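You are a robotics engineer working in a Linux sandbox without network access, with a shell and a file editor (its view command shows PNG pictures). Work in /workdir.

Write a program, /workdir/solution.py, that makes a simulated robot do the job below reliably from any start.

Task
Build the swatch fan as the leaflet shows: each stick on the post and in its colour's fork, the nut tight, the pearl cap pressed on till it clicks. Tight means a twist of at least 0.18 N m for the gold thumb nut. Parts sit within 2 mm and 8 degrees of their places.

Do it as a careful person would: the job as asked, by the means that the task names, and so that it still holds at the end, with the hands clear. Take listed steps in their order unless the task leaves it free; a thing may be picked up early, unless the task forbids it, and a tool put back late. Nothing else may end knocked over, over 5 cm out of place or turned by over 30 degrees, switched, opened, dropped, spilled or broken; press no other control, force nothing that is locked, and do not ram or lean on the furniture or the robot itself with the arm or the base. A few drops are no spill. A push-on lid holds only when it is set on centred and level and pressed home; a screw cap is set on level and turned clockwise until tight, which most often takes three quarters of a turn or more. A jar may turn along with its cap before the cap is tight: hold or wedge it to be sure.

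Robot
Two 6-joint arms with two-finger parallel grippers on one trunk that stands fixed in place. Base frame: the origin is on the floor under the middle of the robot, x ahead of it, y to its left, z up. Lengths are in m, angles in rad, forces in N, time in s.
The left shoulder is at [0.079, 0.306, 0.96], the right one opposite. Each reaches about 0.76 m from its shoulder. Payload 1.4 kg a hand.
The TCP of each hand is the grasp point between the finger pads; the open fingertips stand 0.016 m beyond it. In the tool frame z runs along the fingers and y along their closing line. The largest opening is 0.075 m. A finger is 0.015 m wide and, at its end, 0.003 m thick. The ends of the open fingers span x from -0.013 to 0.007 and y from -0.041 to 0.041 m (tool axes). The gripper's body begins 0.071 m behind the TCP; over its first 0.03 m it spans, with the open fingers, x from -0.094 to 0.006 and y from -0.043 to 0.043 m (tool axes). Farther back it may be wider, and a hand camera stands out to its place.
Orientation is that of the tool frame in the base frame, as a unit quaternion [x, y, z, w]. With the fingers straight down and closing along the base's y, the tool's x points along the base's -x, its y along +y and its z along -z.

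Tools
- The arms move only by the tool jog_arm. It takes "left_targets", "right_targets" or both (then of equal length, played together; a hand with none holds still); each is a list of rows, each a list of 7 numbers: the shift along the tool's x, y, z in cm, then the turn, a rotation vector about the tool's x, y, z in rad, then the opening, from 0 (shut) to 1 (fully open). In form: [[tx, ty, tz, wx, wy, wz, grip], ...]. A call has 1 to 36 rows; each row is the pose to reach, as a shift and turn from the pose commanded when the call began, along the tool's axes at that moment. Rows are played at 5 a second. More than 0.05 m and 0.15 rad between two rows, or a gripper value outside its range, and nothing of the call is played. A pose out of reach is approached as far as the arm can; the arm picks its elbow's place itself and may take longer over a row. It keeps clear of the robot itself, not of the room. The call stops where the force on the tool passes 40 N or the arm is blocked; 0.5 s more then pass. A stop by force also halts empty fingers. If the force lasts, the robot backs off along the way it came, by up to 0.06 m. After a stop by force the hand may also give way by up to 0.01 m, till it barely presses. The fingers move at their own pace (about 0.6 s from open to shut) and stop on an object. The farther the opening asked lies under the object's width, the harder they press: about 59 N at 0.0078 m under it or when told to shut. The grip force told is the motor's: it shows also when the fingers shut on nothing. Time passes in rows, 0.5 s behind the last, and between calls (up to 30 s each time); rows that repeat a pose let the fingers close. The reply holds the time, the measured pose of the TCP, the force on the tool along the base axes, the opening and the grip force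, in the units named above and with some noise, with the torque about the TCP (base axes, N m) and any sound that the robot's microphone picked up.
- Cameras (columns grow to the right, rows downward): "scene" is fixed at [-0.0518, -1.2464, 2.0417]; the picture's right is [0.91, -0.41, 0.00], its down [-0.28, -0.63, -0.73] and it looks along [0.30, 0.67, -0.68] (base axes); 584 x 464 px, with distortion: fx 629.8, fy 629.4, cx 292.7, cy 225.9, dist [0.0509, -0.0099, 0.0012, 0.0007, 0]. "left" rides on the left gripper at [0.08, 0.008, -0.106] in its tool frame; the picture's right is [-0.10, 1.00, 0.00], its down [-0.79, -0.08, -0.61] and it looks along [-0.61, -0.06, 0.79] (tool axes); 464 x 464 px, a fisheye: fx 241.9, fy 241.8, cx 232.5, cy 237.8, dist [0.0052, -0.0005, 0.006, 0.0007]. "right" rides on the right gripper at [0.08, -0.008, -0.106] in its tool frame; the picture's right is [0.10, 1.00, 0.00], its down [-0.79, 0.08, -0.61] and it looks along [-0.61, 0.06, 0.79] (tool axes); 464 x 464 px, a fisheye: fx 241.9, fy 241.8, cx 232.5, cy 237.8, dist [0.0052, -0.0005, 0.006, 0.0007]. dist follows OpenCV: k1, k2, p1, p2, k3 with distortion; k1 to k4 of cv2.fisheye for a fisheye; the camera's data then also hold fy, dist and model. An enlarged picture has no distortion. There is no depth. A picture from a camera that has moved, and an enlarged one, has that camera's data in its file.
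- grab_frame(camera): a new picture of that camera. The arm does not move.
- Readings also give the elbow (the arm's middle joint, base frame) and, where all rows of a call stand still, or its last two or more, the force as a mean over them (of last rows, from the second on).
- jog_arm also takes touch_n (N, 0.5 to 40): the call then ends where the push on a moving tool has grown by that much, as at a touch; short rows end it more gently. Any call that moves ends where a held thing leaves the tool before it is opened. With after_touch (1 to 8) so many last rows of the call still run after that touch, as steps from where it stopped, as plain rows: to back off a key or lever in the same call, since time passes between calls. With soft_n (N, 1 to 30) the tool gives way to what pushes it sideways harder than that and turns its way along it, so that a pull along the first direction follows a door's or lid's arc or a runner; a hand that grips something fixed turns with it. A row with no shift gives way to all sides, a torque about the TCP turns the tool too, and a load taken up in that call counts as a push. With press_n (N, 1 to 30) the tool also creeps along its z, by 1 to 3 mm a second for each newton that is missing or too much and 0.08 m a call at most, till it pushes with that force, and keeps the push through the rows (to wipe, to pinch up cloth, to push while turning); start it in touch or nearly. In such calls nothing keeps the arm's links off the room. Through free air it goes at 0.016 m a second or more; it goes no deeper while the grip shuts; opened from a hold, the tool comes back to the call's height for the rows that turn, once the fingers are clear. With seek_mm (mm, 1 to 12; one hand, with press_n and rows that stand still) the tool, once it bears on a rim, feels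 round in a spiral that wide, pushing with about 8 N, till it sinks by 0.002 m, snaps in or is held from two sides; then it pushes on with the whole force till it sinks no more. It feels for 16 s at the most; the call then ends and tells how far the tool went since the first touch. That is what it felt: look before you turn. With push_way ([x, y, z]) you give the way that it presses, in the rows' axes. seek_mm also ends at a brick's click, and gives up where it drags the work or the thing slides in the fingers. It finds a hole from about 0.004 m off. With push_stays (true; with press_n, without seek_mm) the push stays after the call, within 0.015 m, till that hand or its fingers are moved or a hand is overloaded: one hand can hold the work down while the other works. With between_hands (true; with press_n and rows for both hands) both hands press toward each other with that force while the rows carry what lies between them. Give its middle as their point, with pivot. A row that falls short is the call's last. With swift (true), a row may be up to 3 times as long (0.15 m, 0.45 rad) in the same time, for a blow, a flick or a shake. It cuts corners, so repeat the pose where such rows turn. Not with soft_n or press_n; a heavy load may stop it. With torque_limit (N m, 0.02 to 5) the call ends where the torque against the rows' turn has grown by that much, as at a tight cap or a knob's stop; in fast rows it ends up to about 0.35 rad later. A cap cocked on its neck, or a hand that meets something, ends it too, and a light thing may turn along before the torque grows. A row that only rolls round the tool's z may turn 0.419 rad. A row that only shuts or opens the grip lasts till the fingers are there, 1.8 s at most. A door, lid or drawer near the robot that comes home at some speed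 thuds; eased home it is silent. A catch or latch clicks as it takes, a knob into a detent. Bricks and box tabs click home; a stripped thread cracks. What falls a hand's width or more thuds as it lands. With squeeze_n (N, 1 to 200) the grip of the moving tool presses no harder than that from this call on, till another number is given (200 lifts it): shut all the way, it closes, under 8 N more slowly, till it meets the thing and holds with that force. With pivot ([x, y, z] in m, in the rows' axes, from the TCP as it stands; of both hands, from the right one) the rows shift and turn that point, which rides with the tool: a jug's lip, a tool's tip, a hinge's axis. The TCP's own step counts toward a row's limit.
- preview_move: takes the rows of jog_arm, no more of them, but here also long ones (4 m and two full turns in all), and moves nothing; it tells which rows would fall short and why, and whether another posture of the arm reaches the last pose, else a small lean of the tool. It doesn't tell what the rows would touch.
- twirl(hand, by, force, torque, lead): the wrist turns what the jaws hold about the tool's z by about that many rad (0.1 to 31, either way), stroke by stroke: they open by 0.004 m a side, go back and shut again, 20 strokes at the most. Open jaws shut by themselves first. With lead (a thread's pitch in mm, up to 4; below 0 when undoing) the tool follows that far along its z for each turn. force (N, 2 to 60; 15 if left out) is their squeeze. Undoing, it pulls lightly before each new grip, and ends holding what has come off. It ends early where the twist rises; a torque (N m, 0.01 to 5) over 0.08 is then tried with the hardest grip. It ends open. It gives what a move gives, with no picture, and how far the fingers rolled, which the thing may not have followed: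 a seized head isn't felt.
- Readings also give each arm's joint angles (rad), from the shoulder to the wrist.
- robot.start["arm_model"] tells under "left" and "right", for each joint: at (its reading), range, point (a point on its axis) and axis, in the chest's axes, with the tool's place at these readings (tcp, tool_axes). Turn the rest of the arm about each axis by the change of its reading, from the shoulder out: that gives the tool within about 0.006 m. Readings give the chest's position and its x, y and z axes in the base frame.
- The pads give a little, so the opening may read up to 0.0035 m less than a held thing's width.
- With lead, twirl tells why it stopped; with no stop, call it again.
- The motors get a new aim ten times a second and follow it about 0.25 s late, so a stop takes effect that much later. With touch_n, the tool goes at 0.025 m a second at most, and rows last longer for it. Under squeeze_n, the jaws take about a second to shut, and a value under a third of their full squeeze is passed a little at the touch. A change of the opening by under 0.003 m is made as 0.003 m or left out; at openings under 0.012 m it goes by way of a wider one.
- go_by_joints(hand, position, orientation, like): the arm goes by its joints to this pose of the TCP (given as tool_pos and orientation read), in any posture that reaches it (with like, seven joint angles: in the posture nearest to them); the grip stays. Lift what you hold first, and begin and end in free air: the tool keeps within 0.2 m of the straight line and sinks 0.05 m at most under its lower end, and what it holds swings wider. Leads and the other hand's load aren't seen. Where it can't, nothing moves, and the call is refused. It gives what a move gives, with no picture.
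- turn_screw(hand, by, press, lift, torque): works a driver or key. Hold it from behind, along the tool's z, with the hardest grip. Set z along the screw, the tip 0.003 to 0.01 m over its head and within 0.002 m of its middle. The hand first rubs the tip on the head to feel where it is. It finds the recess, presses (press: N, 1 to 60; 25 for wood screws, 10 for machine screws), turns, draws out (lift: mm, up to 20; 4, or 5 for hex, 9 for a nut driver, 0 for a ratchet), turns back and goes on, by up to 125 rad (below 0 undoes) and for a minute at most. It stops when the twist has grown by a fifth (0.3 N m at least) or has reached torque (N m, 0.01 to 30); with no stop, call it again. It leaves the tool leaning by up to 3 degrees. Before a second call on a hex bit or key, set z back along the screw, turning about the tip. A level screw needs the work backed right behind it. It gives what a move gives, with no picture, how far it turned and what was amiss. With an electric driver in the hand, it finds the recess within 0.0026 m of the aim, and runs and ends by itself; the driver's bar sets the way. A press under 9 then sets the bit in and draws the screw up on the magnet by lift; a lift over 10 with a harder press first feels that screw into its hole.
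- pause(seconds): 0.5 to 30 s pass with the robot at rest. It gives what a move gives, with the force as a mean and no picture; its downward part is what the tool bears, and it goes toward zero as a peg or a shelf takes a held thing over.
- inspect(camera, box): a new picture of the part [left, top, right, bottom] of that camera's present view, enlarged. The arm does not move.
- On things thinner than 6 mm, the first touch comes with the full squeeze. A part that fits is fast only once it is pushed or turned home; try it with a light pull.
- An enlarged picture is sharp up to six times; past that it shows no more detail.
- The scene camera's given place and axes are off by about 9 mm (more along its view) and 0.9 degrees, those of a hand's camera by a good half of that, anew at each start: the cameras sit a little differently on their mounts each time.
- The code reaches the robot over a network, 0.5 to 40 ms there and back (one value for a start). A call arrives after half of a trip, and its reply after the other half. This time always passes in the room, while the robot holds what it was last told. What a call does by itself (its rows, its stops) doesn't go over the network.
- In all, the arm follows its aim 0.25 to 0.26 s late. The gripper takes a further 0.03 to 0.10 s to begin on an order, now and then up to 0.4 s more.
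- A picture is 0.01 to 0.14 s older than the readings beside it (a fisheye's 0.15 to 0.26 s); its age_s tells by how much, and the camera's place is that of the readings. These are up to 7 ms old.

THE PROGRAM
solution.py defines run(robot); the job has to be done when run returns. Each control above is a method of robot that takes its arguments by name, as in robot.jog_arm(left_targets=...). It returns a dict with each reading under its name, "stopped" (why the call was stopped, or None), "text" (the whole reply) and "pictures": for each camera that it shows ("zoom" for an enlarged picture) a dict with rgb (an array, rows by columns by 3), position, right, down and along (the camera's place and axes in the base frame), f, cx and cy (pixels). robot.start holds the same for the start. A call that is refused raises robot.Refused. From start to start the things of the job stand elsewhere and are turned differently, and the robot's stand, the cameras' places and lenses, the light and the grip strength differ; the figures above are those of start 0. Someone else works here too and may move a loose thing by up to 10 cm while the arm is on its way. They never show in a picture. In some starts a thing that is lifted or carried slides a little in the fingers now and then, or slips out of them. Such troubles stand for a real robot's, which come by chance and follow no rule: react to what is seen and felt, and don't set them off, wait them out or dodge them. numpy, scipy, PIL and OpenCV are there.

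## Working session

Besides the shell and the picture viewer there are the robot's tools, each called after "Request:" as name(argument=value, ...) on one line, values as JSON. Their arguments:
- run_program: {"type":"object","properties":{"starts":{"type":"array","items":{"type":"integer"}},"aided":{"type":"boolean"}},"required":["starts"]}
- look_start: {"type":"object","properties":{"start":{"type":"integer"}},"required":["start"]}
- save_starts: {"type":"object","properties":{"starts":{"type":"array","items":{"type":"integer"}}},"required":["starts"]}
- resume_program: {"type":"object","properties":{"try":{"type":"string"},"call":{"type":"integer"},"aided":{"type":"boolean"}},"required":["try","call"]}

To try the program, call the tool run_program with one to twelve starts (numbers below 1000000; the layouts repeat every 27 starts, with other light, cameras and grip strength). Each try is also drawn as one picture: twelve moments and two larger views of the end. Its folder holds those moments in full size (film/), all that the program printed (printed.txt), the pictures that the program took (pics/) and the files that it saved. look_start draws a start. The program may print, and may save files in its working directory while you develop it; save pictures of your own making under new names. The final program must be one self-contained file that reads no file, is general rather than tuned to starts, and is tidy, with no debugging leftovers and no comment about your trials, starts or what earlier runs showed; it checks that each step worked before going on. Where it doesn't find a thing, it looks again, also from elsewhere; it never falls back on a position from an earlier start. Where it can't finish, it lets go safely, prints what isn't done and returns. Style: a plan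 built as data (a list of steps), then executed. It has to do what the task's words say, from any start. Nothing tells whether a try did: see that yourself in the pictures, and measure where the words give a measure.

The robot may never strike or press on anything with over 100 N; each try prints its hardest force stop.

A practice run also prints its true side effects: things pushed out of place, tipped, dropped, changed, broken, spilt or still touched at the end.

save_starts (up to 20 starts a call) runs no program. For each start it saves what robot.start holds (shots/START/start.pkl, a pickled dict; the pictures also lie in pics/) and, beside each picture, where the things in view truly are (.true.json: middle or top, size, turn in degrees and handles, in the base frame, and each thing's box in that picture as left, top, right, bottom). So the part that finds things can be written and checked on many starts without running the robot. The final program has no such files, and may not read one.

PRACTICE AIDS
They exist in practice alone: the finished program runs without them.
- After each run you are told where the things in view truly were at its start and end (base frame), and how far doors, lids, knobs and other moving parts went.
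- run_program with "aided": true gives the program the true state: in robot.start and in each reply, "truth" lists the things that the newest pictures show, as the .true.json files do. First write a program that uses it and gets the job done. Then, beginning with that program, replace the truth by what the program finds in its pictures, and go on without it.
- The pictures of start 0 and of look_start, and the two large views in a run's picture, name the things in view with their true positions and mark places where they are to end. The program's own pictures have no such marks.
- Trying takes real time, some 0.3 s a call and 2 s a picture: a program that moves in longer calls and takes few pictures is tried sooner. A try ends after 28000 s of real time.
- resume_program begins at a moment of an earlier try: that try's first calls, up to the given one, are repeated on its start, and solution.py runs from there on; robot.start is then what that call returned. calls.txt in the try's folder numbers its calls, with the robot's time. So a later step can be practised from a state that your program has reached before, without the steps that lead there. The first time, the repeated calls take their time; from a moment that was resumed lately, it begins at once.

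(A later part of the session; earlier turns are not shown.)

```bash
cd /workdir; cat /tmp/r1.txt; ls; wc -l src/*.py; ls runs | tail -15; ls dev
```

```text
__pycache__
dev
m.png
m1.png
pics
runs
shots
solution.py
src
start0
tools
   168 src/10_geometry.py
   269 src/20_arm.py
   285 src/30_vision.py
   332 src/40_models.py
   157 src/50_parts.py
   459 src/60_job.py
   439 src/70_hub.py
    53 src/80_plan.py
    57 src/90_dev.py
  2219 total
025_start76
025_start77
026_start72
027_start54
027_start58
027_start63
027_start72
027_start73
027_start78
027_start79
027_start80
027_start82
027_start83
027_start92
027_start93
a1.py
a2.py
a3.py
a4.py
a5.py
a6.py
a7.py
a8.py
base.py
c1.pkl
c1.py
c10.pkl
c10.py
c11.py
c2.pkl
c2.py
c3.py
c4.py
c5.pkl
c5.py
c6.pkl
c6.py
c7.pkl
c7.py
c8.py
c9.py
cam.py
e2.py
e3.py
e4.py
e5.py
e6.py
exp_lib.py
hook_prev.py
hooklib.py
kin.py
lib.py
p1.pkl
p1.py
p1b.py
p2.py
p3.pkl
p3.py
p4.py
p5.py
p6.py
q1.py
q2.py
q3.py
r63.py
rec.py
resume.txt
s1.py
s2.py
s3.py
s4.py
s5.py
smoke.py
smoke2.py
t1.py
t10.py
t2.py
t3.py
t4.py
t5.py
t6.py
t7.py
t8.py
t9.py
v0.py
```

```bash
cd /workdir; cat src/70_hub.py
```

```text
    # ------------------------------------------------------------ cover, nut and cap: finding and fetching

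    def take_stock(self):
        """Notes what lies on the table now that the sticks are gone."""
        views = [self.survey(self.use(arm), number) for arm, number in zip(self.arms[:1] + 3 * self.arms[1:], (0, 1, 3, 0))]
        self.seek_stand((2, 0.5), views[1:])
        self.obstacles = clutter(views, self.stand, self.front, self.laid)

    def seek_part(self, part):
        """Looks for a part all over the table.  What only may be the part is kept for the end."""
        area, found = Area((self.front, WORK_X[1]), WORK_Y, 2 * MM), []
        for number, side in ((0, 1), (2, 1), (4, 1), (3, 1), (1, 1), (0, 0), (2, 0), (4, 0), (3, 0), (1, 0)):
            arm = self.use(self.arms[side])
            for place, score in round_spots(self.survey(arm, number), part, area, 5):
                if score > 0.3 and min(norm(place[:2] - each.chain.points[0, :2]) for each in self.arms) < 0.64:
                    zoom = arm.look(place, 80 * MM)
                    fit, = find_part([zoom], part, [place], 5)
                    note('  spot', part.name, place * 1e3, score, quality(zoom, part, fit), is_part(zoom, part, fit))
                    if is_part(zoom, part, fit):
                        place = zoom.at_height(fit.pose[:3, 3], (place[2] + fit.pose[2, 3]) / 2)
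                        found.append((score + quality(zoom, part, fit), place))
                        if found[-1][0] > 1.3:
                            self.parts[part] = place
                            return
        if not found:
            raise Trouble(f"the {part.name} is nowhere to be seen")
        self.parts[part] = max(found, key=lambda pair: pair[0])[1]

    def measure(self, part):
        """How a part lies, from two close views.  Returns its pose and the views."""
        for _ in range(3):
            if part not in self.parts:
                self.seek_part(part)
            place = self.parts.pop(part)
            arm = self.use(min(self.arms, key=lambda arm: norm(place[:2] - arm.chain.points[0, :2])))
            yaws = arm.chain.bearing(place) + span(75, 15) * DEG
            poses, settings = viewpoints(arm, place, yaws, [10, 20, 30, 40], [0.2, 0.24, 0.29, 0.35], 0.08)
            if not len(poses):
                raise Trouble(f"the {part.name} is out of reach")
            cost = 3 * settings[:, 2] + 0.6 * np.abs(settings[:, 1] - 25 * DEG) + self.whims(len(poses))
            sights = unit((poses @ arm.mount)[:, :3, 3] - place)
            merits = np.minimum(norm(sights[:, None] - sights), 0.85) - cost[:, None] - cost
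            views = []
            for index in np.unravel_index(merits.argmax(), merits.shape):
                arm.travel(poses[index], FULL_OPENING)
                views.append(arm.look(place, 90 * MM))
            fits = find_part(views, part, [place, place], 10)
            pose = sighted_from(views, fits)
            note('  measured', part.name, pose[:3, 3] * 1e3, 'tilt', [round(tilt_of(f.pose) / DEG) for f in fits], [round(quality(v, part, f), 2) for v, f in zip(views, fits)])
            if any(is_part(view, part, fit) for view, fit in zip(views, fits)):
                self.parts[part] = pose[:3, 3]
                if min(quality(view, part, fit) for view, fit in zip(views, fits)) > 0.35:
                    return pose, views
        raise Trouble(f"it cannot be made out how the {part.name} lies")

    def headroom(self, poses):
        """How far the gripper's body and the camera stay above what is on the table."""
        points = carry(poses, HAND)
        things = cKDTree(np.vstack([self.obstacles, [[9, 9]]])).query(points[..., :2])[0]
        post = norm(points[..., :2] - self.stand[:2, 3])
        ground = np.select([post < 25 * MM, post < 135 * MM, things < 12 * MM], [PIN_TOP, 46 * MM, 21 * MM], 0)
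        return (points[..., 2] - TABLE - ground).min(-1)

    def best_grip(self, part, pose, views, failed):
        """The arm and the tool's pose with which to take a part, so that it can be stood up if need be."""
        axis = pose[:3, 2]
        yaws = span(175, 7) * DEG
        if tilt_of(pose) < UPRIGHT:
            axis = np.array([0, 0, 1.0])
        elif norm(axis[:2]) > 0.2:
            yaws = np.arctan2(axis[1], axis[0]) + np.add.outer([0, np.pi], span(10, 10) * DEG).ravel()
        cost = 3 * footing(views, part, pose, yaws) + sum(np.exp(-(np.sin(yaws - yaw) / 0.4) ** 2) for yaw in failed)
        tries = grid(np.arange(len(yaws)), TILTS)
        yaw, pitch, cost = yaws[tries[:, 0].astype(int)], tries[:, 1], cost[tries[:, 0].astype(int)]
        grips = part_grip(part, pose, yaw, pitch)
        tilts = np.arccos(np.clip((axis @ grips[:, :3, :3]) @ downward((0, 0, 0), 0, TILTS)[:, 2, :3].T, -1, 1))
        cost += (tilts / 0.8 + (TILTS / 2) ** 2).min(1) + (pitch / 2) ** 2 + 0.4 * (np.abs(pitch) > DEG)
        cost += 30 * np.maximum(12 * MM - self.headroom(grips), 0) + self.whims(len(grips))
        options = []
        for arm in self.arms:
            room = np.minimum(arm.room(grips), arm.room(raised(grips, 55 * MM)) + 0.03)
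            costs = np.where((room > 0.04) & (self.headroom(grips) > -3 * MM), cost - np.minimum(room, 0.25), np.inf)
            options.append((costs.min() + 0.2 * (arm.side == "left"), arm, costs.argmin()))
        least, arm, best = min(options, key=lambda option: option[0])
        note('  grip', arm.side, 'yaw', round(yaw[best] / DEG), 'pitch', round(pitch[best] / DEG), 'cost', least, 'footing', footing(views, part, pose, yaw[best:best + 1]), 'headroom', self.headroom(grips[best]))
        if not np.isfinite(least):
            raise Trouble(f"the {part.name} is out of reach")
        return arm, yaw[best], pitch[best]

    def take_part(self, arm, part, pose, yaw, pitch):
        """Grips and lifts the part.  Returns its pose in the hand, or None."""
        opening = 2 * part.radius + 9 * MM
        self.use(arm).travel(raised(part_grip(part, pose, yaw, pitch), 30 * MM), opening)
        for done in range(4):
            view = arm.look(pose[:3, 3], 65 * MM)
            fit = fit_part(view, part, pose, 4 if done else 7, (1.5, 4))
            if not is_part(view, part, fit, 0.45):
                note('  not seen', quality(view, part, fit))
                return None
            pose = frame(pose[:3, :3], view.at_height(fit.pose[:3, 3], pose[2, 3]))
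            off = gap(view.tool, part_grip(part, pose, yaw, pitch))[:3]
            note('  at part', quality(view, part, fit), off * 1e3, 'depth', (fit.pose[2, 3] - pose[2, 3]) * 1e3)
            if norm(off) < 1.6 * MM or done == 3:
                break
            (arm.settle if off[2] < -10 * MM or off[2] > -2 * MM else arm.ease)(part_grip(part, pose, yaw, pitch))
        if norm(off) > 3 * MM:
            return None
        arm.grip(0)
        note('  width', arm.width)
        if not part.fills(arm.width):
            arm.grip(opening)
            return None
        self.load = Load(arm, arm.aimed, opening)
        del self.parts[part]
        held = inv(view.tool) @ pose
        held[1, 3] = 0
        arm.move(raised(arm.aimed, 25 * MM), step=8 * MM)
        return held

    def see_held(self, arm, part, held):
        """The part's pose in the hand, which may have changed."""
        if not part.fills(arm.width):
            raise Trouble(f"the {part.name} slipped out of the fingers")
        view = arm.look(carry(arm.pose, held[:3, 3]), 60 * MM)
        pose = view.tool @ held
        fit = refine([view], part.model, pose, spread(1.5, 1.5, 1.5, 1), 1.2 * MM)
        if quality(view, part, fit) < 0.7:
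            others = [fit_part(view, part, pose, 4, (1.5, 5)), *find_part([view], part, [pose[:3, 3]], 7)]
            fit = max([fit] + [other for other in others if other.pose[:3, 2] @ pose[:3, 2] > 0.6],
                      key=lambda one: quality(view, part, one) + 0.27 * (one is fit))
        seen = inv(view.tool) @ fit.pose
        note('    held', quality(view, part, fit), seen[:3, 3] * 1e3, seen[:3, 2], 'was', held[:3, 3] * 1e3)
        if quality(view, part, fit) < 0.58:
            return held
        sight = unit(seen[:3, 3] - arm.camera_on_tool()[:3, 3])
        slide = seen[:3, 3] - held[:3, 3]
        across = slide - sight * (slide @ sight)
        turned = norm(seen[:3, 2] - held[:3, 2]) > 4.5 * DEG
        return frame((seen if turned else held)[:3, :3], held[:3, 3] + (across if norm(across) < 1.5 * MM else slide))

    def stand_up(self, arm, part, held):
        """Sets the held part down on the bare table, as upright as the hand can turn it."""
        places = grid(np.arange(self.front + 0.04, 0.5, 0.01), arm.sign * np.arange(0.04, 0.43, 0.01))
        free = cKDTree(np.vstack([self.obstacles, [[9, 9]]])).query(places)[0]
        free = np.min([free, norm(places - self.stand[:2, 3]) - 0.14, places[:, 0] - self.front], 0)
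        away = norm(places - arm.chain.points[0, :2])
        places = places[np.argsort(np.abs(away - 0.36) - 6 * np.minimum(free, 0.055))[:12]]
        tries = grid(np.arange(len(places)), span(60, 20) * DEG, TILTS)
        places, pitch = places[tries[:, 0].astype(int)], tries[:, 2]
        poses = downward((0, 0, 0), arm.chain.bearing(places) + tries[:, 1], pitch)
        poses[:, :2, 3] = places - (poses @ held)[:, :2, 3]
        poses[:, 2, 3] = TABLE - carry(poses, np.vstack([carry(held, part.hull[::5]), FINGERTIP]))[..., 2].min(1)
        tilts = np.arccos(np.clip((poses @ held)[:, 2, 2], -1, 1))
        room = np.minimum(arm.room(poses), arm.room(raised(poses, 55 * MM)) + 0.03)
        cost = tilts / 0.8 + (pitch / 2) ** 2 + 0.1 * np.abs(tries[:, 1]) + 0.005 * tries[:, 0] - np.minimum(room, 0.2)
        cost += 30 * np.maximum(12 * MM - self.headroom(poses), 0) + 100 * (room < 0.04)
        best = poses[cost.argmin()]
        note('  stand up at', best[:3, 3] * 1e3, 'pitch', round(pitch[cost.argmin()] / DEG), 'tilt', tilts[cost.argmin()] / DEG, 'cost', cost.min(), 'headroom', self.headroom(best))
        self.load = self.load._replace(place=best)
        self.parts[part] = (best @ held)[:3, 3]
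        self.put_back()

    def fetch(self, part):
        """Gets the part into a hand, both upright.  Returns the arm and the part's pose in the hand."""
        failed = []
        for _ in range(9):
            pose, views = self.measure(part)
            if part is COVER and pose[2, 2] < 0:
                pose = pose @ turn("x", np.pi)
            if tilt_of(pose) < UPRIGHT:
                pose = shift(*pose[:3, 3])
            arm, yaw, pitch = self.best_grip(part, pose, views, failed)
            ready = tilt_of(pose) < UPRIGHT and abs(pitch) < DEG
            if ready and self.bring_post(arm):
                continue
            held = self.take_part(arm, part, pose, yaw, pitch)
            if held is None:
                failed.append(yaw)
                arm.rise()
                continue
            held = self.see_held(arm, part, held)
            if ready and held[2, 2] < -np.cos(UPRIGHT):
                return arm, held
            self.stand_up(arm, part, held)
            failed = []
        raise Trouble(f"the {part.name} could not be picked up")

    # ------------------------------------------------------------ cover, nut and cap: fitting

    def post(self, height):
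        return np.r_[self.stand[:2, 3], self.stand[2, 3] + height]

    def bring_post(self, arm):
        """Slides the stand nearer if this arm's upright hand has little play over the post.  Tells if it did."""
        if len(arm.yaws(self.post(PIN_TOP))) > 15:
            return False
        place = self.free_place([arm])
        if norm(place - self.stand[:2, 3]) > 12 * MM:
            self.move_stand(turn("z", yaw_of(self.stand), (*place, TABLE)))
            return True
        if len(arm.yaws(self.post(PIN_TOP))) < 2:
            raise Trouble("the post is out of reach")
        return False

    def see_stand(self, arm, reach=5):
        """Finds the stand in this arm's view.  Returns how far it is from where it was."""
        view = arm.look()
        fit = fit_stand(view, self.stand, self.laid, reach)
        if not is_stand(fit, self.laid):
            fit = find_stand(view, self.laid, (1.5, 0.3), [self.stand[:2, 3]])
        if not fit:
            raise Trouble("the stand is not where it was")
        moved, self.stand = norm(gap(self.stand, fit.pose)[:2]), fit.pose
        note('    stand', round(fit.support, 2), self.stand[:3, 3] * 1e3, yaw_of(self.stand) / DEG)
        return moved

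    def height_on_post(self, arm, part):
        """The height of the part's foot over the table if it is on the post, else None."""
        for _ in range(2):
            target = self.post(60 * MM)
            bearing = arm.chain.bearing(target)
            poses, settings = viewpoints(arm, target, bearing + span(60, 15) * DEG, range(10, 41, 5), [0.19, 0.22, 0.26])
            if not len(poses):
                raise Trouble("the post is out of reach")
            cost = np.abs(settings - [bearing, 25 * DEG, 0.19]) @ [0.3, 1, 5] + self.whims(len(poses))
            self.use(arm).travel(poses[cost.argmin()], FULL_OPENING)
            if self.see_stand(arm, 8) < 15 * MM:
                break
        view = arm.look(self.post(65 * MM), 75 * MM)
        heights = np.arange(-2, (PIN_TOP - part.home) / MM + 2, 0.5)
        pose = shift(*self.post(part.home + part.height / 2))
        pose = search(view, part.model, pose, nudges(span(1, 1), heights), 0.6 * MM)[0]
        fit = refine([view], part.model, pose, spread(1, 2, 1, 1), 1.2 * MM)
        toward = unit((view.eye - pose[:3, 3])[:2])
        beyond = (fit.pose[:2, 3] - self.stand[:2, 3]) @ toward / ((view.eye - fit.pose[:3, 3])[:2] @ toward)
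        height = (fit.pose[:3, 3] - beyond * (view.eye - fit.pose[:3, 3]))[2] - self.stand[2, 3] - part.height / 2
        note('  on post', part.name, quality(view, part, fit), 'height', height * 1e3, (fit.pose[:3, 3] - self.post(part.height / 2)) * 1e3, tilt_of(fit.pose) / DEG)
        return height if is_part(view, part, fit, 0.5) else None

    def over_post(self, held, yaw, height, part, aside=(0, 0, 0)):
        """The tool's pose that holds the part upright over the post, its foot at that height."""
        lean = np.arctan2(held[0, 2], -held[2, 2])
        return downward(self.post(height + part.height / 2) + aside, yaw, lean) @ shift(*-held[:3, 3])

    def foot(self, arm, part, held):
        """Where the held part's underside is, from the foot of the post."""
        return carry(arm.pose, held[:3, 3]) - self.post(part.height / 2)

    def yaw_over_post(self, arm, part):
        """The hand's yaw for fitting a part; the nut needs play to be turned in."""
        yaws = arm.yaws(self.post(PIN_TOP))
        if not len(yaws):
            raise Trouble("the post is out of reach")
        return yaws[len(yaws) * 3 // 4] if part is NUT else yaws[len(yaws) // 2]

    def thread_on(self, part):
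        """Fetches the part and feels it onto the pin.  Returns the arm, the part's pose in the hand and the yaw."""
        arm, held = self.fetch(part)
        for each in self.arms:
            each.heard = ""
        for _ in range(3):
            yaw = self.yaw_over_post(arm, part)
            arm.travel(self.over_post(held, yaw, PIN_TOP + 16 * MM, part))
            held = self.see_held(arm, part, held)
            if self.see_stand(arm, 8) < 15 * MM:
                break
        for count in range(8):
            aside = 4.5 * MM * heading(yaw + np.pi / 2) * (count % 4 == 0)
            arm.settle(self.over_post(held, yaw, PIN_TOP + 6 * MM, part, aside), step=6 * MM)
            if self.see_stand(arm, 0) > 5 * MM:
                raise Trouble("the stand is not where it was")
            held = self.see_held(arm, part, held)
            if held[2, 2] > -np.cos(12 * DEG):
                raise Trouble(f"the {part.name} has turned in the fingers")
            if aside.any():
                arm.ease(self.over_post(held, yaw, PIN_TOP - 8 * MM, part, aside))
                over = np.clip(self.foot(arm, part, held)[2] - PIN_TOP, -4 * MM, 4 * MM)
                note('  touch', self.foot(arm, part, held) * 1e3)
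                sight = unit(held[:3, 3] - arm.camera_on_tool()[:3, 3])
                held = shift(*sight / sight[2] * over) @ held
            elif self.feel(arm, part, held, yaw, count - 1):
                if self.see_stand(arm, 0) > 5 * MM:
                    raise Trouble("the stand is not where it was")
                self.load = None
                return arm, held, yaw
        raise Trouble(f"the {part.name} does not go onto the pin")

    def hold_on_post(self, part):
        """Gets the part onto the post and keeps hold of it.  It may be there already from an earlier try."""
        arm = self.arms[1]
        height = self.height_on_post(arm, part) if self.again else None
        if height is None:
            return self.thread_on(part)
        yaw, held = self.yaw_over_post(arm, part), turn("y", np.pi, (0, 0, TIP - part.bite + MM))
        arm.travel(self.over_post(held, yaw, PIN_TOP + 12 * MM, part), 2 * part.radius + 12 * MM)
        if self.see_stand(arm) > 6 * MM:
            raise Trouble("the stand is not where it was")
        arm.settle(self.over_post(held, yaw, height, part))
        arm.grip(0)
        return arm, held, yaw

    def feel(self, arm, part, held, yaw, tries):
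        """Rubs the part lightly on the pin's top, wider with each try.  Tells if it sank onto the pin."""
        lead = np.zeros(3)
        for count in range(5):
            wanted = 0.35 * MM * np.sqrt(count * (1 + tries)) * heading(2.4 * (5 * tries + count))
            arm.ease(self.over_post(held, yaw, PIN_TOP - 7 * MM, part, wanted + lead))
            foot = self.foot(arm, part, held)
            note('  feel', tries, count, wanted * 1e3, foot * 1e3, arm.reply[arm.side + '_ft_force'])
            if foot[2] < PIN_TOP - 2.5 * MM:
                return True
            lead = np.clip(lead + 0.8 * (wanted - foot) * [1, 1, 0], -3 * MM, 3 * MM)
        return False

    def release(self, arm, opening):
        """Takes all push off what is held, and opens the fingers."""
        if norm(gap(arm.pose, arm.aimed)[:3]) > 5 * MM:
            arm.go(arm.line(arm.pose, 8 * MM))
        arm.grip(opening)

    def fit_cover(self):
        arm, held, yaw = self.hold_on_post(COVER)
        arm.ease(self.over_post(held, yaw, COVER.home, COVER))
        self.release(arm, 45 * MM)
        height = self.height_on_post(arm, COVER)
        if height is None or height > COVER.home + 3 * MM:
            raise Trouble("the hub cover does not lie on the sticks")

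    def start_nut(self):
        """Lowers the nut to the thread and turns it in under a light push."""
        arm, held, yaw = self.hold_on_post(NUT)
        arm.ease(self.over_post(held, yaw, THREAD_TOP - 7 * MM, NUT))
        note('  nut at', self.foot(arm, NUT, held) * 1e3)
        last = min(arm.yaws(self.post(PIN_TOP)), default=yaw)
        yaws = np.r_[np.arange(yaw, last, -0.12), last]
        arm.play(arm.follow(self.over_post(held, yaws, THREAD_TOP - 7 * MM, NUT)), torque_limit=0.15)
        self.release(arm, 42 * MM)
        height = self.height_on_post(arm, NUT)
        if height is None or height > THREAD_TOP + 3 * MM:
            raise Trouble("the thumb nut is not on its thread")

    def tighten_nut(self):
        """Runs the nut down stroke by stroke, until it takes the twist that is asked for."""
        arm = max(self.arms[::-1], key=lambda arm: len(arm.yaws(self.post(PIN_TOP))))
        self.bring_post(arm)
        if self.height_on_post(arm, NUT) is None:
            raise Trouble("the thumb nut is not seen on the post")
        yaws = arm.yaws(self.post(PIN_TOP))
        if len(yaws) < 6:
            raise Trouble("the hand has no room to turn the nut")
        height = THREAD_TOP + 2.5 * MM + TIP
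        arm.travel(downward(self.post(height + 30 * MM), yaws[-1]), 42 * MM)
        if self.see_stand(arm) > 6 * MM:
            raise Trouble("the stand is not where it was")
        arm.settle(downward(self.post(height), yaws[-1]))
        stroke = np.linspace(yaws[-1], yaws[0], int((yaws[-1] - yaws[0]) / 0.14) + 2)
        idle = [0.05]
        for count in range(int(70 / (yaws[-1] - yaws[0]))):
            arm.grip(0)
            if not NUT.fills(arm.width):
                raise Trouble("the fingers missed the thumb nut")
            push = 6 * MM if count < 2 else MM
            stopped = arm.play(arm.follow(downward(self.post(height - push), stroke)), torque_limit=0.12)
            note('  stroke', count, bool(stopped), (arm.pose[:3, 3] - self.post(height)) * 1e3, arm.twist, arm.reply['time'])
            if not stopped:
                idle.append(arm.twist)
            tight = stopped and self.wring(arm, height, stroke, np.clip(np.median(idle), 0.02, 0.12))
            self.release(arm, 42 * MM)
            if tight:
                break
            back = np.linspace(self.yaw_on(arm, stroke), stroke[0], 15)[1:]
            if arm.play(arm.follow(downward(self.post(height), np.r_[back, back[-1], back[-1]])), swift=True):
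                raise Trouble("the hand was stopped at the nut")
        else:
            raise Trouble("the thumb nut does not come tight")
        height = self.height_on_post(arm, NUT)
        if height is None or height > NUT.home + 1.5 * MM:
            raise Trouble("the thumb nut has not come down on the cover")

    @staticmethod
    def yaw_on(arm, stroke):
        """The yaw that the upright hand is aimed at, counted as in the stroke."""
        return stroke.mean() + wrap(yaw_of(arm.aimed) + np.pi - stroke.mean())

    def wring(self, arm, height, stroke, friction):
        """Turns the gripped nut on in small steps, bearing down so that the stand stays.  Tells if it got tight."""
        yaw, twists = self.yaw_on(arm, stroke), [0, 0]
        while yaw > stroke[-1] and (len(twists) < 10 or np.median(twists[-5:]) > 0.05):
            yaw -= 0.05 if min(twists[-2:]) < 0.5 * TIGHT else 0.025
            push = min(10 + 2 * len(twists), 40) * MM
            arm.move(downward(self.post(height - push), yaw), step=6 * MM)
            twists.append(arm.twist - friction)
            note('    wring', yaw / DEG, (arm.aim - arm.bias - arm.joints)[5] / DEG, arm.twist, arm.reply[arm.side + '_ft_force'], (arm.pose[:3, 3] - self.post(height)) * 1e3)
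            if min(twists[-3:]) > TIGHT:
                return True
        return False

    def clicked(self):
        return any(word in arm.heard for arm in self.arms for word in ("click", "snap"))

    def fit_cap(self):
        """Presses the cap on, a little harder at a time, until it is heard to click."""
        arm, held, yaw = self.hold_on_post(CAP)
        for depth in np.arange(20, 125, 12) * MM:
            home = self.clicked()
            arm.move(self.over_post(held, yaw, PIN_TOP - depth, CAP), step=5 * MM)
            note('  press', depth * 1e3, self.foot(arm, CAP, held) * 1e3, arm.reply[arm.side + '_ft_force'], arm.heard)
            if home or arm.force[2] > 32:
                break
        self.release(arm, 30 * MM)
        height = self.height_on_post(arm, CAP)
        if not self.clicked() or height is None or height > CAP.home + 1.5 * MM:
            raise Trouble("the pearl cap has not clicked home")

    # ------------------------------------------------------------ when something goes wrong

    def put_back(self):
        """Lays down what a hand holds."""
        arm, place, opening = self.load
        if arm.width > 4 * MM:
            arm.travel(raised(place, 20 * MM))
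            arm.ease(place)
        self.load = None
        arm.grip(opening)
        arm.move(raised(arm.aimed, 20 * MM), step=8 * MM)

    def let_go(self):
        """Leaves both hands empty and up in the air."""
        if self.load:
            try:
                self.put_back()
            except (Trouble, self.robot.Refused):
                self.load = None
        for arm in self.arms:
            if not arm.parked:
                if not arm.opening:
                    self.release(arm, arm.width + 12 * MM)
                arm.rise()
```

```bash
cd /workdir; cat src/10_geometry.py src/20_arm.py
```

```text
"""Builds the swatch fan: ten sticks in their forks, hub cover, thumb nut, pearl cap.

The hands' cameras do all the measuring.  Every sighting of the fingertips, the
stand or a stick also calibrates the arms, so moves are planned in true
coordinates and then corrected by sight.  Lengths are in m, angles in rad.
"""
from collections import namedtuple
from functools import partial

import cv2
import numpy as np
from scipy import ndimage
from scipy.spatial import cKDTree
from scipy.spatial.transform import Rotation

MM = 1e-3
DEG = np.pi / 180
TABLE = 0.74


class Trouble(Exception):
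    """A step did not work out; it may be tried again."""


# ---------------------------------------------------------------- geometry

def norm(v):
    return np.linalg.norm(v, axis=-1)


def unit(v):
    return v / np.maximum(norm(v), 1e-12)[..., None]


def wrap(angle):
    return (angle + np.pi) % (2 * np.pi) - np.pi


def heading(angle):
    return np.stack([np.cos(angle), np.sin(angle), np.zeros_like(angle)], -1)


def grid(*axes):
    """All combinations of the values given for each axis, one to a row."""
    return np.stack(np.meshgrid(*axes, indexing="ij"), -1).reshape(-1, len(axes))


def span(half, step):
    count = int(round(half / step))
    return np.arange(-count, count + 1) * step


def rot(vector):
    vector = np.array(vector, float)
    return Rotation.from_rotvec(vector.reshape(-1, 3)).as_matrix().reshape(vector.shape + (3,))


def rotvec(matrix):
    return Rotation.from_matrix(matrix.reshape(-1, 3, 3)).as_rotvec().reshape(matrix.shape[:-1])


def frame(rotation, place=(0, 0, 0)):
    place = np.asarray(place, float)
    pose = np.zeros(np.broadcast_shapes(rotation.shape[:-2], place.shape[:-1]) + (4, 4))
    pose[..., :3, :3], pose[..., :3, 3], pose[..., 3, 3] = rotation, place, 1
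    return pose


def shift(x=0.0, y=0.0, z=0.0):
    return frame(np.eye(3), (x, y, z))


def turn(axis, angle, place=(0, 0, 0)):
    return frame(rot(np.multiply.outer(angle, np.eye(3)["xyz".index(axis)])), place)


def twist(vector):
    """The pose of six numbers: a shift and a rotation vector."""
    return frame(rot(vector[..., 3:]), vector[..., :3])


def untwist(pose):
    return np.concatenate([pose[..., :3, 3], rotvec(pose[..., :3, :3])], -1)


def gap(start, goal):
    """Shift and rotation vector from one pose to another, along the base's axes."""
    turned = goal[..., :3, :3] @ np.swapaxes(start[..., :3, :3], -1, -2)
    return np.concatenate([goal[..., :3, 3] - start[..., :3, 3], rotvec(turned)], -1)


def carry(pose, points):
    return np.asarray(points, float) @ np.swapaxes(pose[..., :3, :3], -1, -2) + (
        pose[:3, 3] if pose.ndim == 2 else pose[..., None, :3, 3])


def yaw_of(pose):
    return np.arctan2(pose[1, 0], pose[0, 0])


def tilt_of(pose):
    return np.arccos(np.clip(pose[2, 2], -1, 1))


def raised(pose, height):
    return shift(z=height) @ pose


def levelled(pose, height):
    return turn("z", yaw_of(pose), (*pose[:2, 3], height))


def downward(place, yaw, pitch=0.0):
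    """Tool pose with the fingers down, the camera looking along yaw, the tips swung ahead by pitch."""
    return turn("z", yaw, place) @ turn("y", np.pi - pitch)


inv = np.linalg.inv


class Chain:
    """An arm's joints as the readings tell them."""

    MOVING = [0, 1, 3, 4, 5, 6]

    def __init__(self, start, side):
        model = start["arm_model"][side]
        chest = frame(np.array(start["chest axes"]).T, start["chest position"])
        self.home = np.array(model["at"])[self.MOVING]
        self.low, self.high = np.array(model["range"])[self.MOVING].T
        self.points = carry(chest, model["point"])[self.MOVING]
        self.axes = unit(np.array(model["axis"])[self.MOVING] @ chest[:3, :3].T)
        self.tool = twist(untwist(chest @ frame(np.array(model["tool_axes"]).T, model["tcp"])))

    def forward(self, joints):
        """Tool pose and Jacobian, for one set of joint angles or many."""
        turns = rot((joints - self.home)[..., None] * self.axes)
        links = frame(turns, self.points - np.einsum("...ij,...j->...i", turns, self.points))
        for j in range(1, 6):
            links[..., j, :, :] = links[..., j - 1, :, :] @ links[..., j, :, :]
        pose = links[..., 5, :, :] @ self.tool
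        axes = np.einsum("...ij,...j->...i", links[..., :3, :3], self.axes)
        points = np.einsum("...ij,...j->...i", links[..., :3, :3], self.points) + links[..., :3, 3]
        columns = np.concatenate([np.cross(axes, pose[..., None, :3, 3] - points), axes], -1)
        return pose, np.swapaxes(columns, -1, -2)

    def bearing(self, place):
        """Direction of a place as seen from the first joint."""
        return np.arctan2(place[..., 1] - self.points[0, 1], place[..., 0] - self.points[0, 0])

    def inverse(self, goal):
        """Joint angles for the goal, and whether they get there."""
        joints = np.broadcast_to(self.home, goal.shape[:-2] + (6,)).copy()
        for _ in range(25):
            pose, jacobian = self.forward(joints)
            error = gap(pose, goal)
            if np.abs(error).max() < 1e-6:
                break
            across = np.swapaxes(jacobian, -1, -2)
            step = (across @ np.linalg.solve(jacobian @ across + 1e-5 * np.eye(6), error[..., None]))[..., 0]
            joints += step * (0.5 / np.maximum(np.abs(step).max(-1, keepdims=True), 0.5))
            joints[..., 2] = np.maximum(joints[..., 2], 0.3)
        return joints, np.abs(error).max(-1) < 1e-3

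    def room(self, joints):
        """How far the joints are from their stops and the elbow from stretching, in rad."""
        to_stops = np.minimum(joints - self.low, self.high - joints).min(-1)
        return np.minimum(to_stops, (joints[..., 2] - 0.45) / 2)


# ---------------------------------------------------------------- arms

FULL_OPENING = 75 * MM
TIP = 16 * MM
TRAVEL = TABLE + 112 * MM
FINGERTIP = np.array([(-3, 0, 16), (7, 0, 16)]) * MM
HAND = np.vstack([grid([-94, -45, 6], [-43, 0, 43], [-71, -101]), grid([45, 80, 98], [-22, 22], [-88, -124])]) * MM
SHAKE = np.array([0.006, 0.013, -0.013, 0.013, 0.013, 0.013])


class Arm:
    """One arm with its hand and camera.  Poses given and taken are true ones.

    errors holds what calibration finds: six joint offsets, the sag of four
    joints per metre of lever, and the twist of the camera on its mount.
    """

    def __init__(self, robot, side):
        self.robot, self.side = robot, side
        self.sign = 1 if side == "left" else -1
        self.chain = Chain(robot.start, side)
        self.errors = np.zeros(16)
        self.bias = np.zeros(6)
        self.opening = FULL_OPENING
        self.take(robot.start)
        self.aim = self.joints
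        self.given_mount = inv(self.chain.forward(self.joints)[0]) @ given_pose(robot.start["pictures"][side])
        self.mount = self.given_mount
        self.mount_weight = np.diag(1 / np.repeat([5 * MM, 0.5 * DEG], 3))
        self.gain = np.ones(3)
        self.heard = ""
        self.parked = self.adrift = False

    def take(self, reply):
        self.reply = reply
        place = reply[self.side + "_tool_pos"]
        angles = np.array(reply[self.side + "_joint angles"])[Chain.MOVING]
        self.joints = self.chain.inverse(frame(self.chain.forward(angles)[0][:3, :3], place))[0]
        self.width = reply[self.side + "_gripper_width"]
        self.force = np.array(reply[self.side + "_ft_force"])
        self.twist = reply[self.side + "_wrist_torque"][2]

    def offsets(self, joints, errors):
        pose, jacobian = self.chain.forward(joints)
        middle = pose[..., :3, :3] @ [-0.04, 0, -0.1]
        lever = jacobian[..., 2, :] + np.cross(np.swapaxes(jacobian[..., 3:, :], -1, -2), middle[..., None, :])[..., 2]
        return errors[:6] + np.r_[0, errors[6:10], 0] * (lever - [0, 0.35, -0.3, 0, 0, 0])

    def tool_at(self, joints, errors=None):
        errors = self.errors if errors is None else errors
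        return self.chain.forward(joints + self.offsets(joints, errors))[0]

    def camera_on_tool(self, errors=None):
        return twist((self.errors if errors is None else errors)[10:]) @ self.mount

    @property
    def pose(self):
        return self.tool_at(self.joints)

    @property
    def aimed(self):
        return self.tool_at(self.aim - self.bias)

    def solve(self, goals):
        """Motor angles for the goals, and the room left to the joints and the trunk (negative: out of reach)."""
        joints, found = self.chain.inverse(goals)
        joints = joints - self.offsets(joints - self.offsets(joints, self.errors), self.errors)
        trunk = np.interp(goals[..., 2, 3] - self.chain.points[0, 2], [-0.16, 0.01], [0.122, 0.078])
        clear = carry(goals, HAND)[..., 0].min(-1) - self.chain.points[0, 0] - trunk
        return joints, np.where(found, np.minimum(self.chain.room(joints), 10 * clear), -1.0)

    def room(self, goals):
        return self.solve(goals)[1]

    def yaws(self, place):
        """The widest run of yaws with which the upright hand reaches a place and the air over it."""
        yaws = self.chain.bearing(place) + span(112, 4) * DEG
        poses = downward(place, yaws)
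        runs = ndimage.label((self.room(poses) > 0.04) & (self.room(raised(poses, 35 * MM)) > 0.02))[0]
        return yaws[runs == 1 + np.bincount(runs, minlength=2)[1:].argmax()]

    def play(self, path, opening=None, **options):
        """Plays a path of motor angles.  Returns why it was stopped, or None."""
        self.parked = False
        self.opening = self.opening if opening is None else opening
        grip = float(np.clip(self.opening / FULL_OPENING, 0, 1))
        for first in range(0, len(path), 36):
            part = np.array(path[first:first + 36])
            steps = untwist(inv(self.chain.forward(self.aim)[0]) @ self.chain.forward(part)[0])
            rows = [row + [grip] for row in (steps * np.repeat([100, 1], 3)).tolist()]
            self.take(self.robot.jog_arm(**{self.side + "_targets": rows}, **options))
            self.aim = part[-1]
            self.heard += str(self.reply.get("heard", ""))
            stopped = self.reply["stopped"] or ("out of reach" if "out of reach" in self.reply["text"] else None)
            if stopped:
                self.anchor()
                return stopped
        return None

    def anchor(self):
        """Rows count from the last command, which a stop leaves unknown; this commands the present pose."""
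        self.aim = self.joints
        pose = self.chain.forward(self.aim)[0]
        try:
            self.take(self.robot.go_by_joints(
                hand=self.side, position=pose[:3, 3].tolist(), like=list(self.reply[self.side + "_joint angles"]),
                orientation=Rotation.from_matrix(pose[:3, :3]).as_quat().tolist()))
            self.adrift = False
        except self.robot.Refused:
            self.adrift = True

    def follow(self, goals):
        joints, room = self.solve(goals)
        if room.min() < -0.08:
            raise Trouble(f"the {self.side} arm does not reach there")
        return list(joints + self.bias)

    def line(self, goal, step=25 * MM, start=None):
        """The path along a straight line."""
        start = self.aimed if start is None else start
        way = gap(start, goal)
        count = int(max(norm(way[:3]) / step, norm(way[3:]) / min(0.12, 12 * step))) + 1
        parts = np.arange(1, count + 1)[:, None] / count * way
        return self.follow(frame(rot(parts[:, 3:]) @ start[:3, :3], start[:3, 3] + parts[:, :3]))

    def arc(self, goal):
        """The path on which all joints move evenly."""
        end = self.follow(goal[None])[0]
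        poses = self.chain.forward(np.linspace(self.aim, end, 21))[0]
        steps = gap(poses[:-1], poses[1:])
        count = int(20 * max(norm(steps[:, :3]).max() / 0.04, norm(steps[:, 3:]).max() / 0.135)) + 1
        return list(np.linspace(self.aim, end, count + 1)[1:])

    @staticmethod
    def calmed(path):
        """The path with a dying tremble at its end, which works the joints' friction off."""
        return path + [path[-1] + SHAKE * (1 - k / 8) * (-1) ** k for k in range(8)] + [path[-1]]

    def go(self, path, opening=None):
        stopped = self.play(path, opening)
        if stopped:
            raise Trouble(f"the {self.side} arm was stopped: {stopped}")

    def move(self, goal, opening=None, step=25 * MM):
        path = self.line(goal, step)
        self.go(path + path[-1:], opening)

    def ease(self, goal, opening=None, step=4 * MM):
        """Moves toward the goal, trembling at the end; what is in the way is pressed lightly."""
        self.go(self.calmed(self.line(goal, step)), opening)

    def settle(self, goal, opening=None, step=12 * MM):
        """Moves to a goal in free air precisely, and learns from what it misses by."""
        self.ease(goal, opening, step)
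        missed = np.clip(self.aim - self.bias - self.joints, -0.01, 0.01)
        self.bias = np.clip(self.bias + 0.25 * missed, -0.03, 0.03)

    def rub(self, goal, way):
        """Moves to the goal and to and fro along the way, so that a ring that bears on a rim slips over it."""
        swings = np.array([0.5, 1, 1, 0.5, 0, -0.5, -1, -1, -0.5, 0])
        path = self.follow(frame(np.eye(3), np.outer(swings, way)) @ goal)
        self.go(self.line(goal, 3 * MM) + [joints + SHAKE * (-1) ** k / 2 for k, joints in enumerate(path)] + path[-1:])

    def insist(self, place):
        """Brings a loaded hand to the place, by aiming as far past it as the load calls for."""
        for _ in range(9):
            way = place - self.pose[:3, 3]
            if norm(way) < 2.5 * MM or norm(self.aimed[:3, 3] - place) > 45 * MM:
                return
            self.move(shift(*unit(way) * min(1.3 * norm(way), 8 * MM)) @ self.aimed, step=4 * MM)

    def above(self, pose):
        """The pose at travelling height, drawn in or pushed out as far as the arm's reach calls for."""
        ways = np.outer([0, -8, 8, -16, 16, -25, 25, -40, -60], MM * heading(self.chain.bearing(pose[:3, 3])))
        poses = frame(np.eye(3), ways) @ raised(pose, max(TRAVEL - pose[2, 3], 0))
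        return poses[np.argmax(self.room(poses) > 0.01)]

    def rise(self):
        """Up to travelling height, straight for as long as the arm can."""
        start = self.aimed
        if start[2, 3] < TRAVEL - 4 * MM:
            tops = frame(np.eye(3), np.outer(np.linspace(1, 0, 11), (0, 0, TRAVEL - start[2, 3]))) @ start
            top = tops[np.argmax(self.room(tops) > 0)]
            self.go(self.line(top) + self.line(self.above(top), start=top))

    def travel(self, goal, opening=None):
        """Up, over everything on the table, and down to the goal."""
        self.rise()
        if self.adrift:
            self.anchor()
        over = self.above(goal)
        path = self.arc(over) + self.line(goal, start=over)
        self.go(path + path[-1:], opening)

    def park(self):
        if not self.parked:
            self.travel(downward((0.27, 0.42 * self.sign, TABLE + 0.19), 0.3 * self.sign))
            self.parked = True

    def grip(self, opening):
        self.go([self.aim] * 3, opening)

    def look(self, at=None, size=None):
        """A picture; with a place and a size, an enlarged one of that much around it."""
        if at is None:
            return View(self.robot.grab_frame(camera=self.side)["pictures"][self.side], self)
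        lens = Lens(self.robot.start["pictures"][self.side])
        point = carry(inv(self.pose @ self.camera_on_tool()), at)
        half = np.clip(lens.focal[0] * size / 2 / norm(point), 39, 150)
        middle = np.clip(lens.project(point), half, lens.size - half)
        box = [int(v) for v in np.r_[middle - half, middle + half]]
        return View(self.robot.inspect(camera=self.side, box=box)["pictures"]["zoom"], self)


Sighting = namedtuple("Sighting", "arm joints seen weight key")


class Calibration:
    """Fits both arms' errors to sightings of things that lie level at a known height."""

    SPREAD = np.r_[np.full(6, 2.5 * DEG), np.full(4, 0.1)]
    PLAY = np.repeat([0.5 * MM, 0.1 * DEG], 3)

    def __init__(self, arms):
        self.arms, self.sightings, self.places = arms, [], {}

    def add(self, view, fit, key, height):
        """Sightings with the same key show a thing that has not moved in between."""
        spread = inv(fit.information + np.eye(6)) + np.diag(self.PLAY ** 2)
        weight = np.linalg.cholesky(inv(spread)).T
        self.sightings.append(Sighting(view.arm, view.joints, inv(view.camera) @ fit.pose, weight, key))
        self.places.setdefault(key, levelled(fit.pose, height))

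    def misfit(self, arm, sightings, errors):
        joints, seen, weight = (np.array([s[i] for s in sightings]) for i in (1, 2, 3))
        places = np.array([self.places[s.key] for s in sightings])
        off = untwist(inv(places) @ arm.tool_at(joints, errors) @ arm.camera_on_tool(errors) @ seen)
        return np.einsum("nij,nj->ni", weight, off)

    def solve(self, rounds=3):
        keys = {key: 32 + 3 * i for i, key in enumerate(self.places)}
        size = 32 + 3 * len(keys)
        for done in range(rounds):
            normal, slope = np.eye(size), np.zeros(size)
            for first, arm in zip((0, 16), self.arms):
                own = slice(first, first + 16)
                prior = np.diag(np.r_[1 / self.SPREAD, np.zeros(6)])
                prior[10:, 10:] = arm.mount_weight
                normal[own, own] += prior.T @ prior
                slope[own] += prior.T @ prior @ arm.errors
                mine = [s for s in self.sightings if s.arm is arm]
                if not mine:
                    continue
                misfit = self.misfit(arm, mine, arm.errors)
                rates = np.stack([self.misfit(arm, mine, arm.errors + nudge) - misfit
                                  for nudge in 1e-6 * np.eye(16)], -1) * 1e6
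                for sighting, off, rate in zip(mine, misfit, rates):
                    columns = np.r_[first:first + 16, keys[sighting.key]:keys[sighting.key] + 3]
                    rate = np.hstack([rate, -sighting.weight[:, [0, 1, 5]]])
                    trust = 1 / (1 + off @ off / 16) if done else 1.0
                    normal[np.ix_(columns, columns)] += trust * rate.T @ rate
                    slope[columns] += trust * rate.T @ off
            step = -np.linalg.solve(normal, slope)
            for first, arm in zip((0, 16), self.arms):
                arm.errors = arm.errors + step[first:first + 16]
            for key, first in keys.items():
                self.places[key] = self.places[key] @ turn("z", step[first + 2], (*step[first:first + 2], 0))
```

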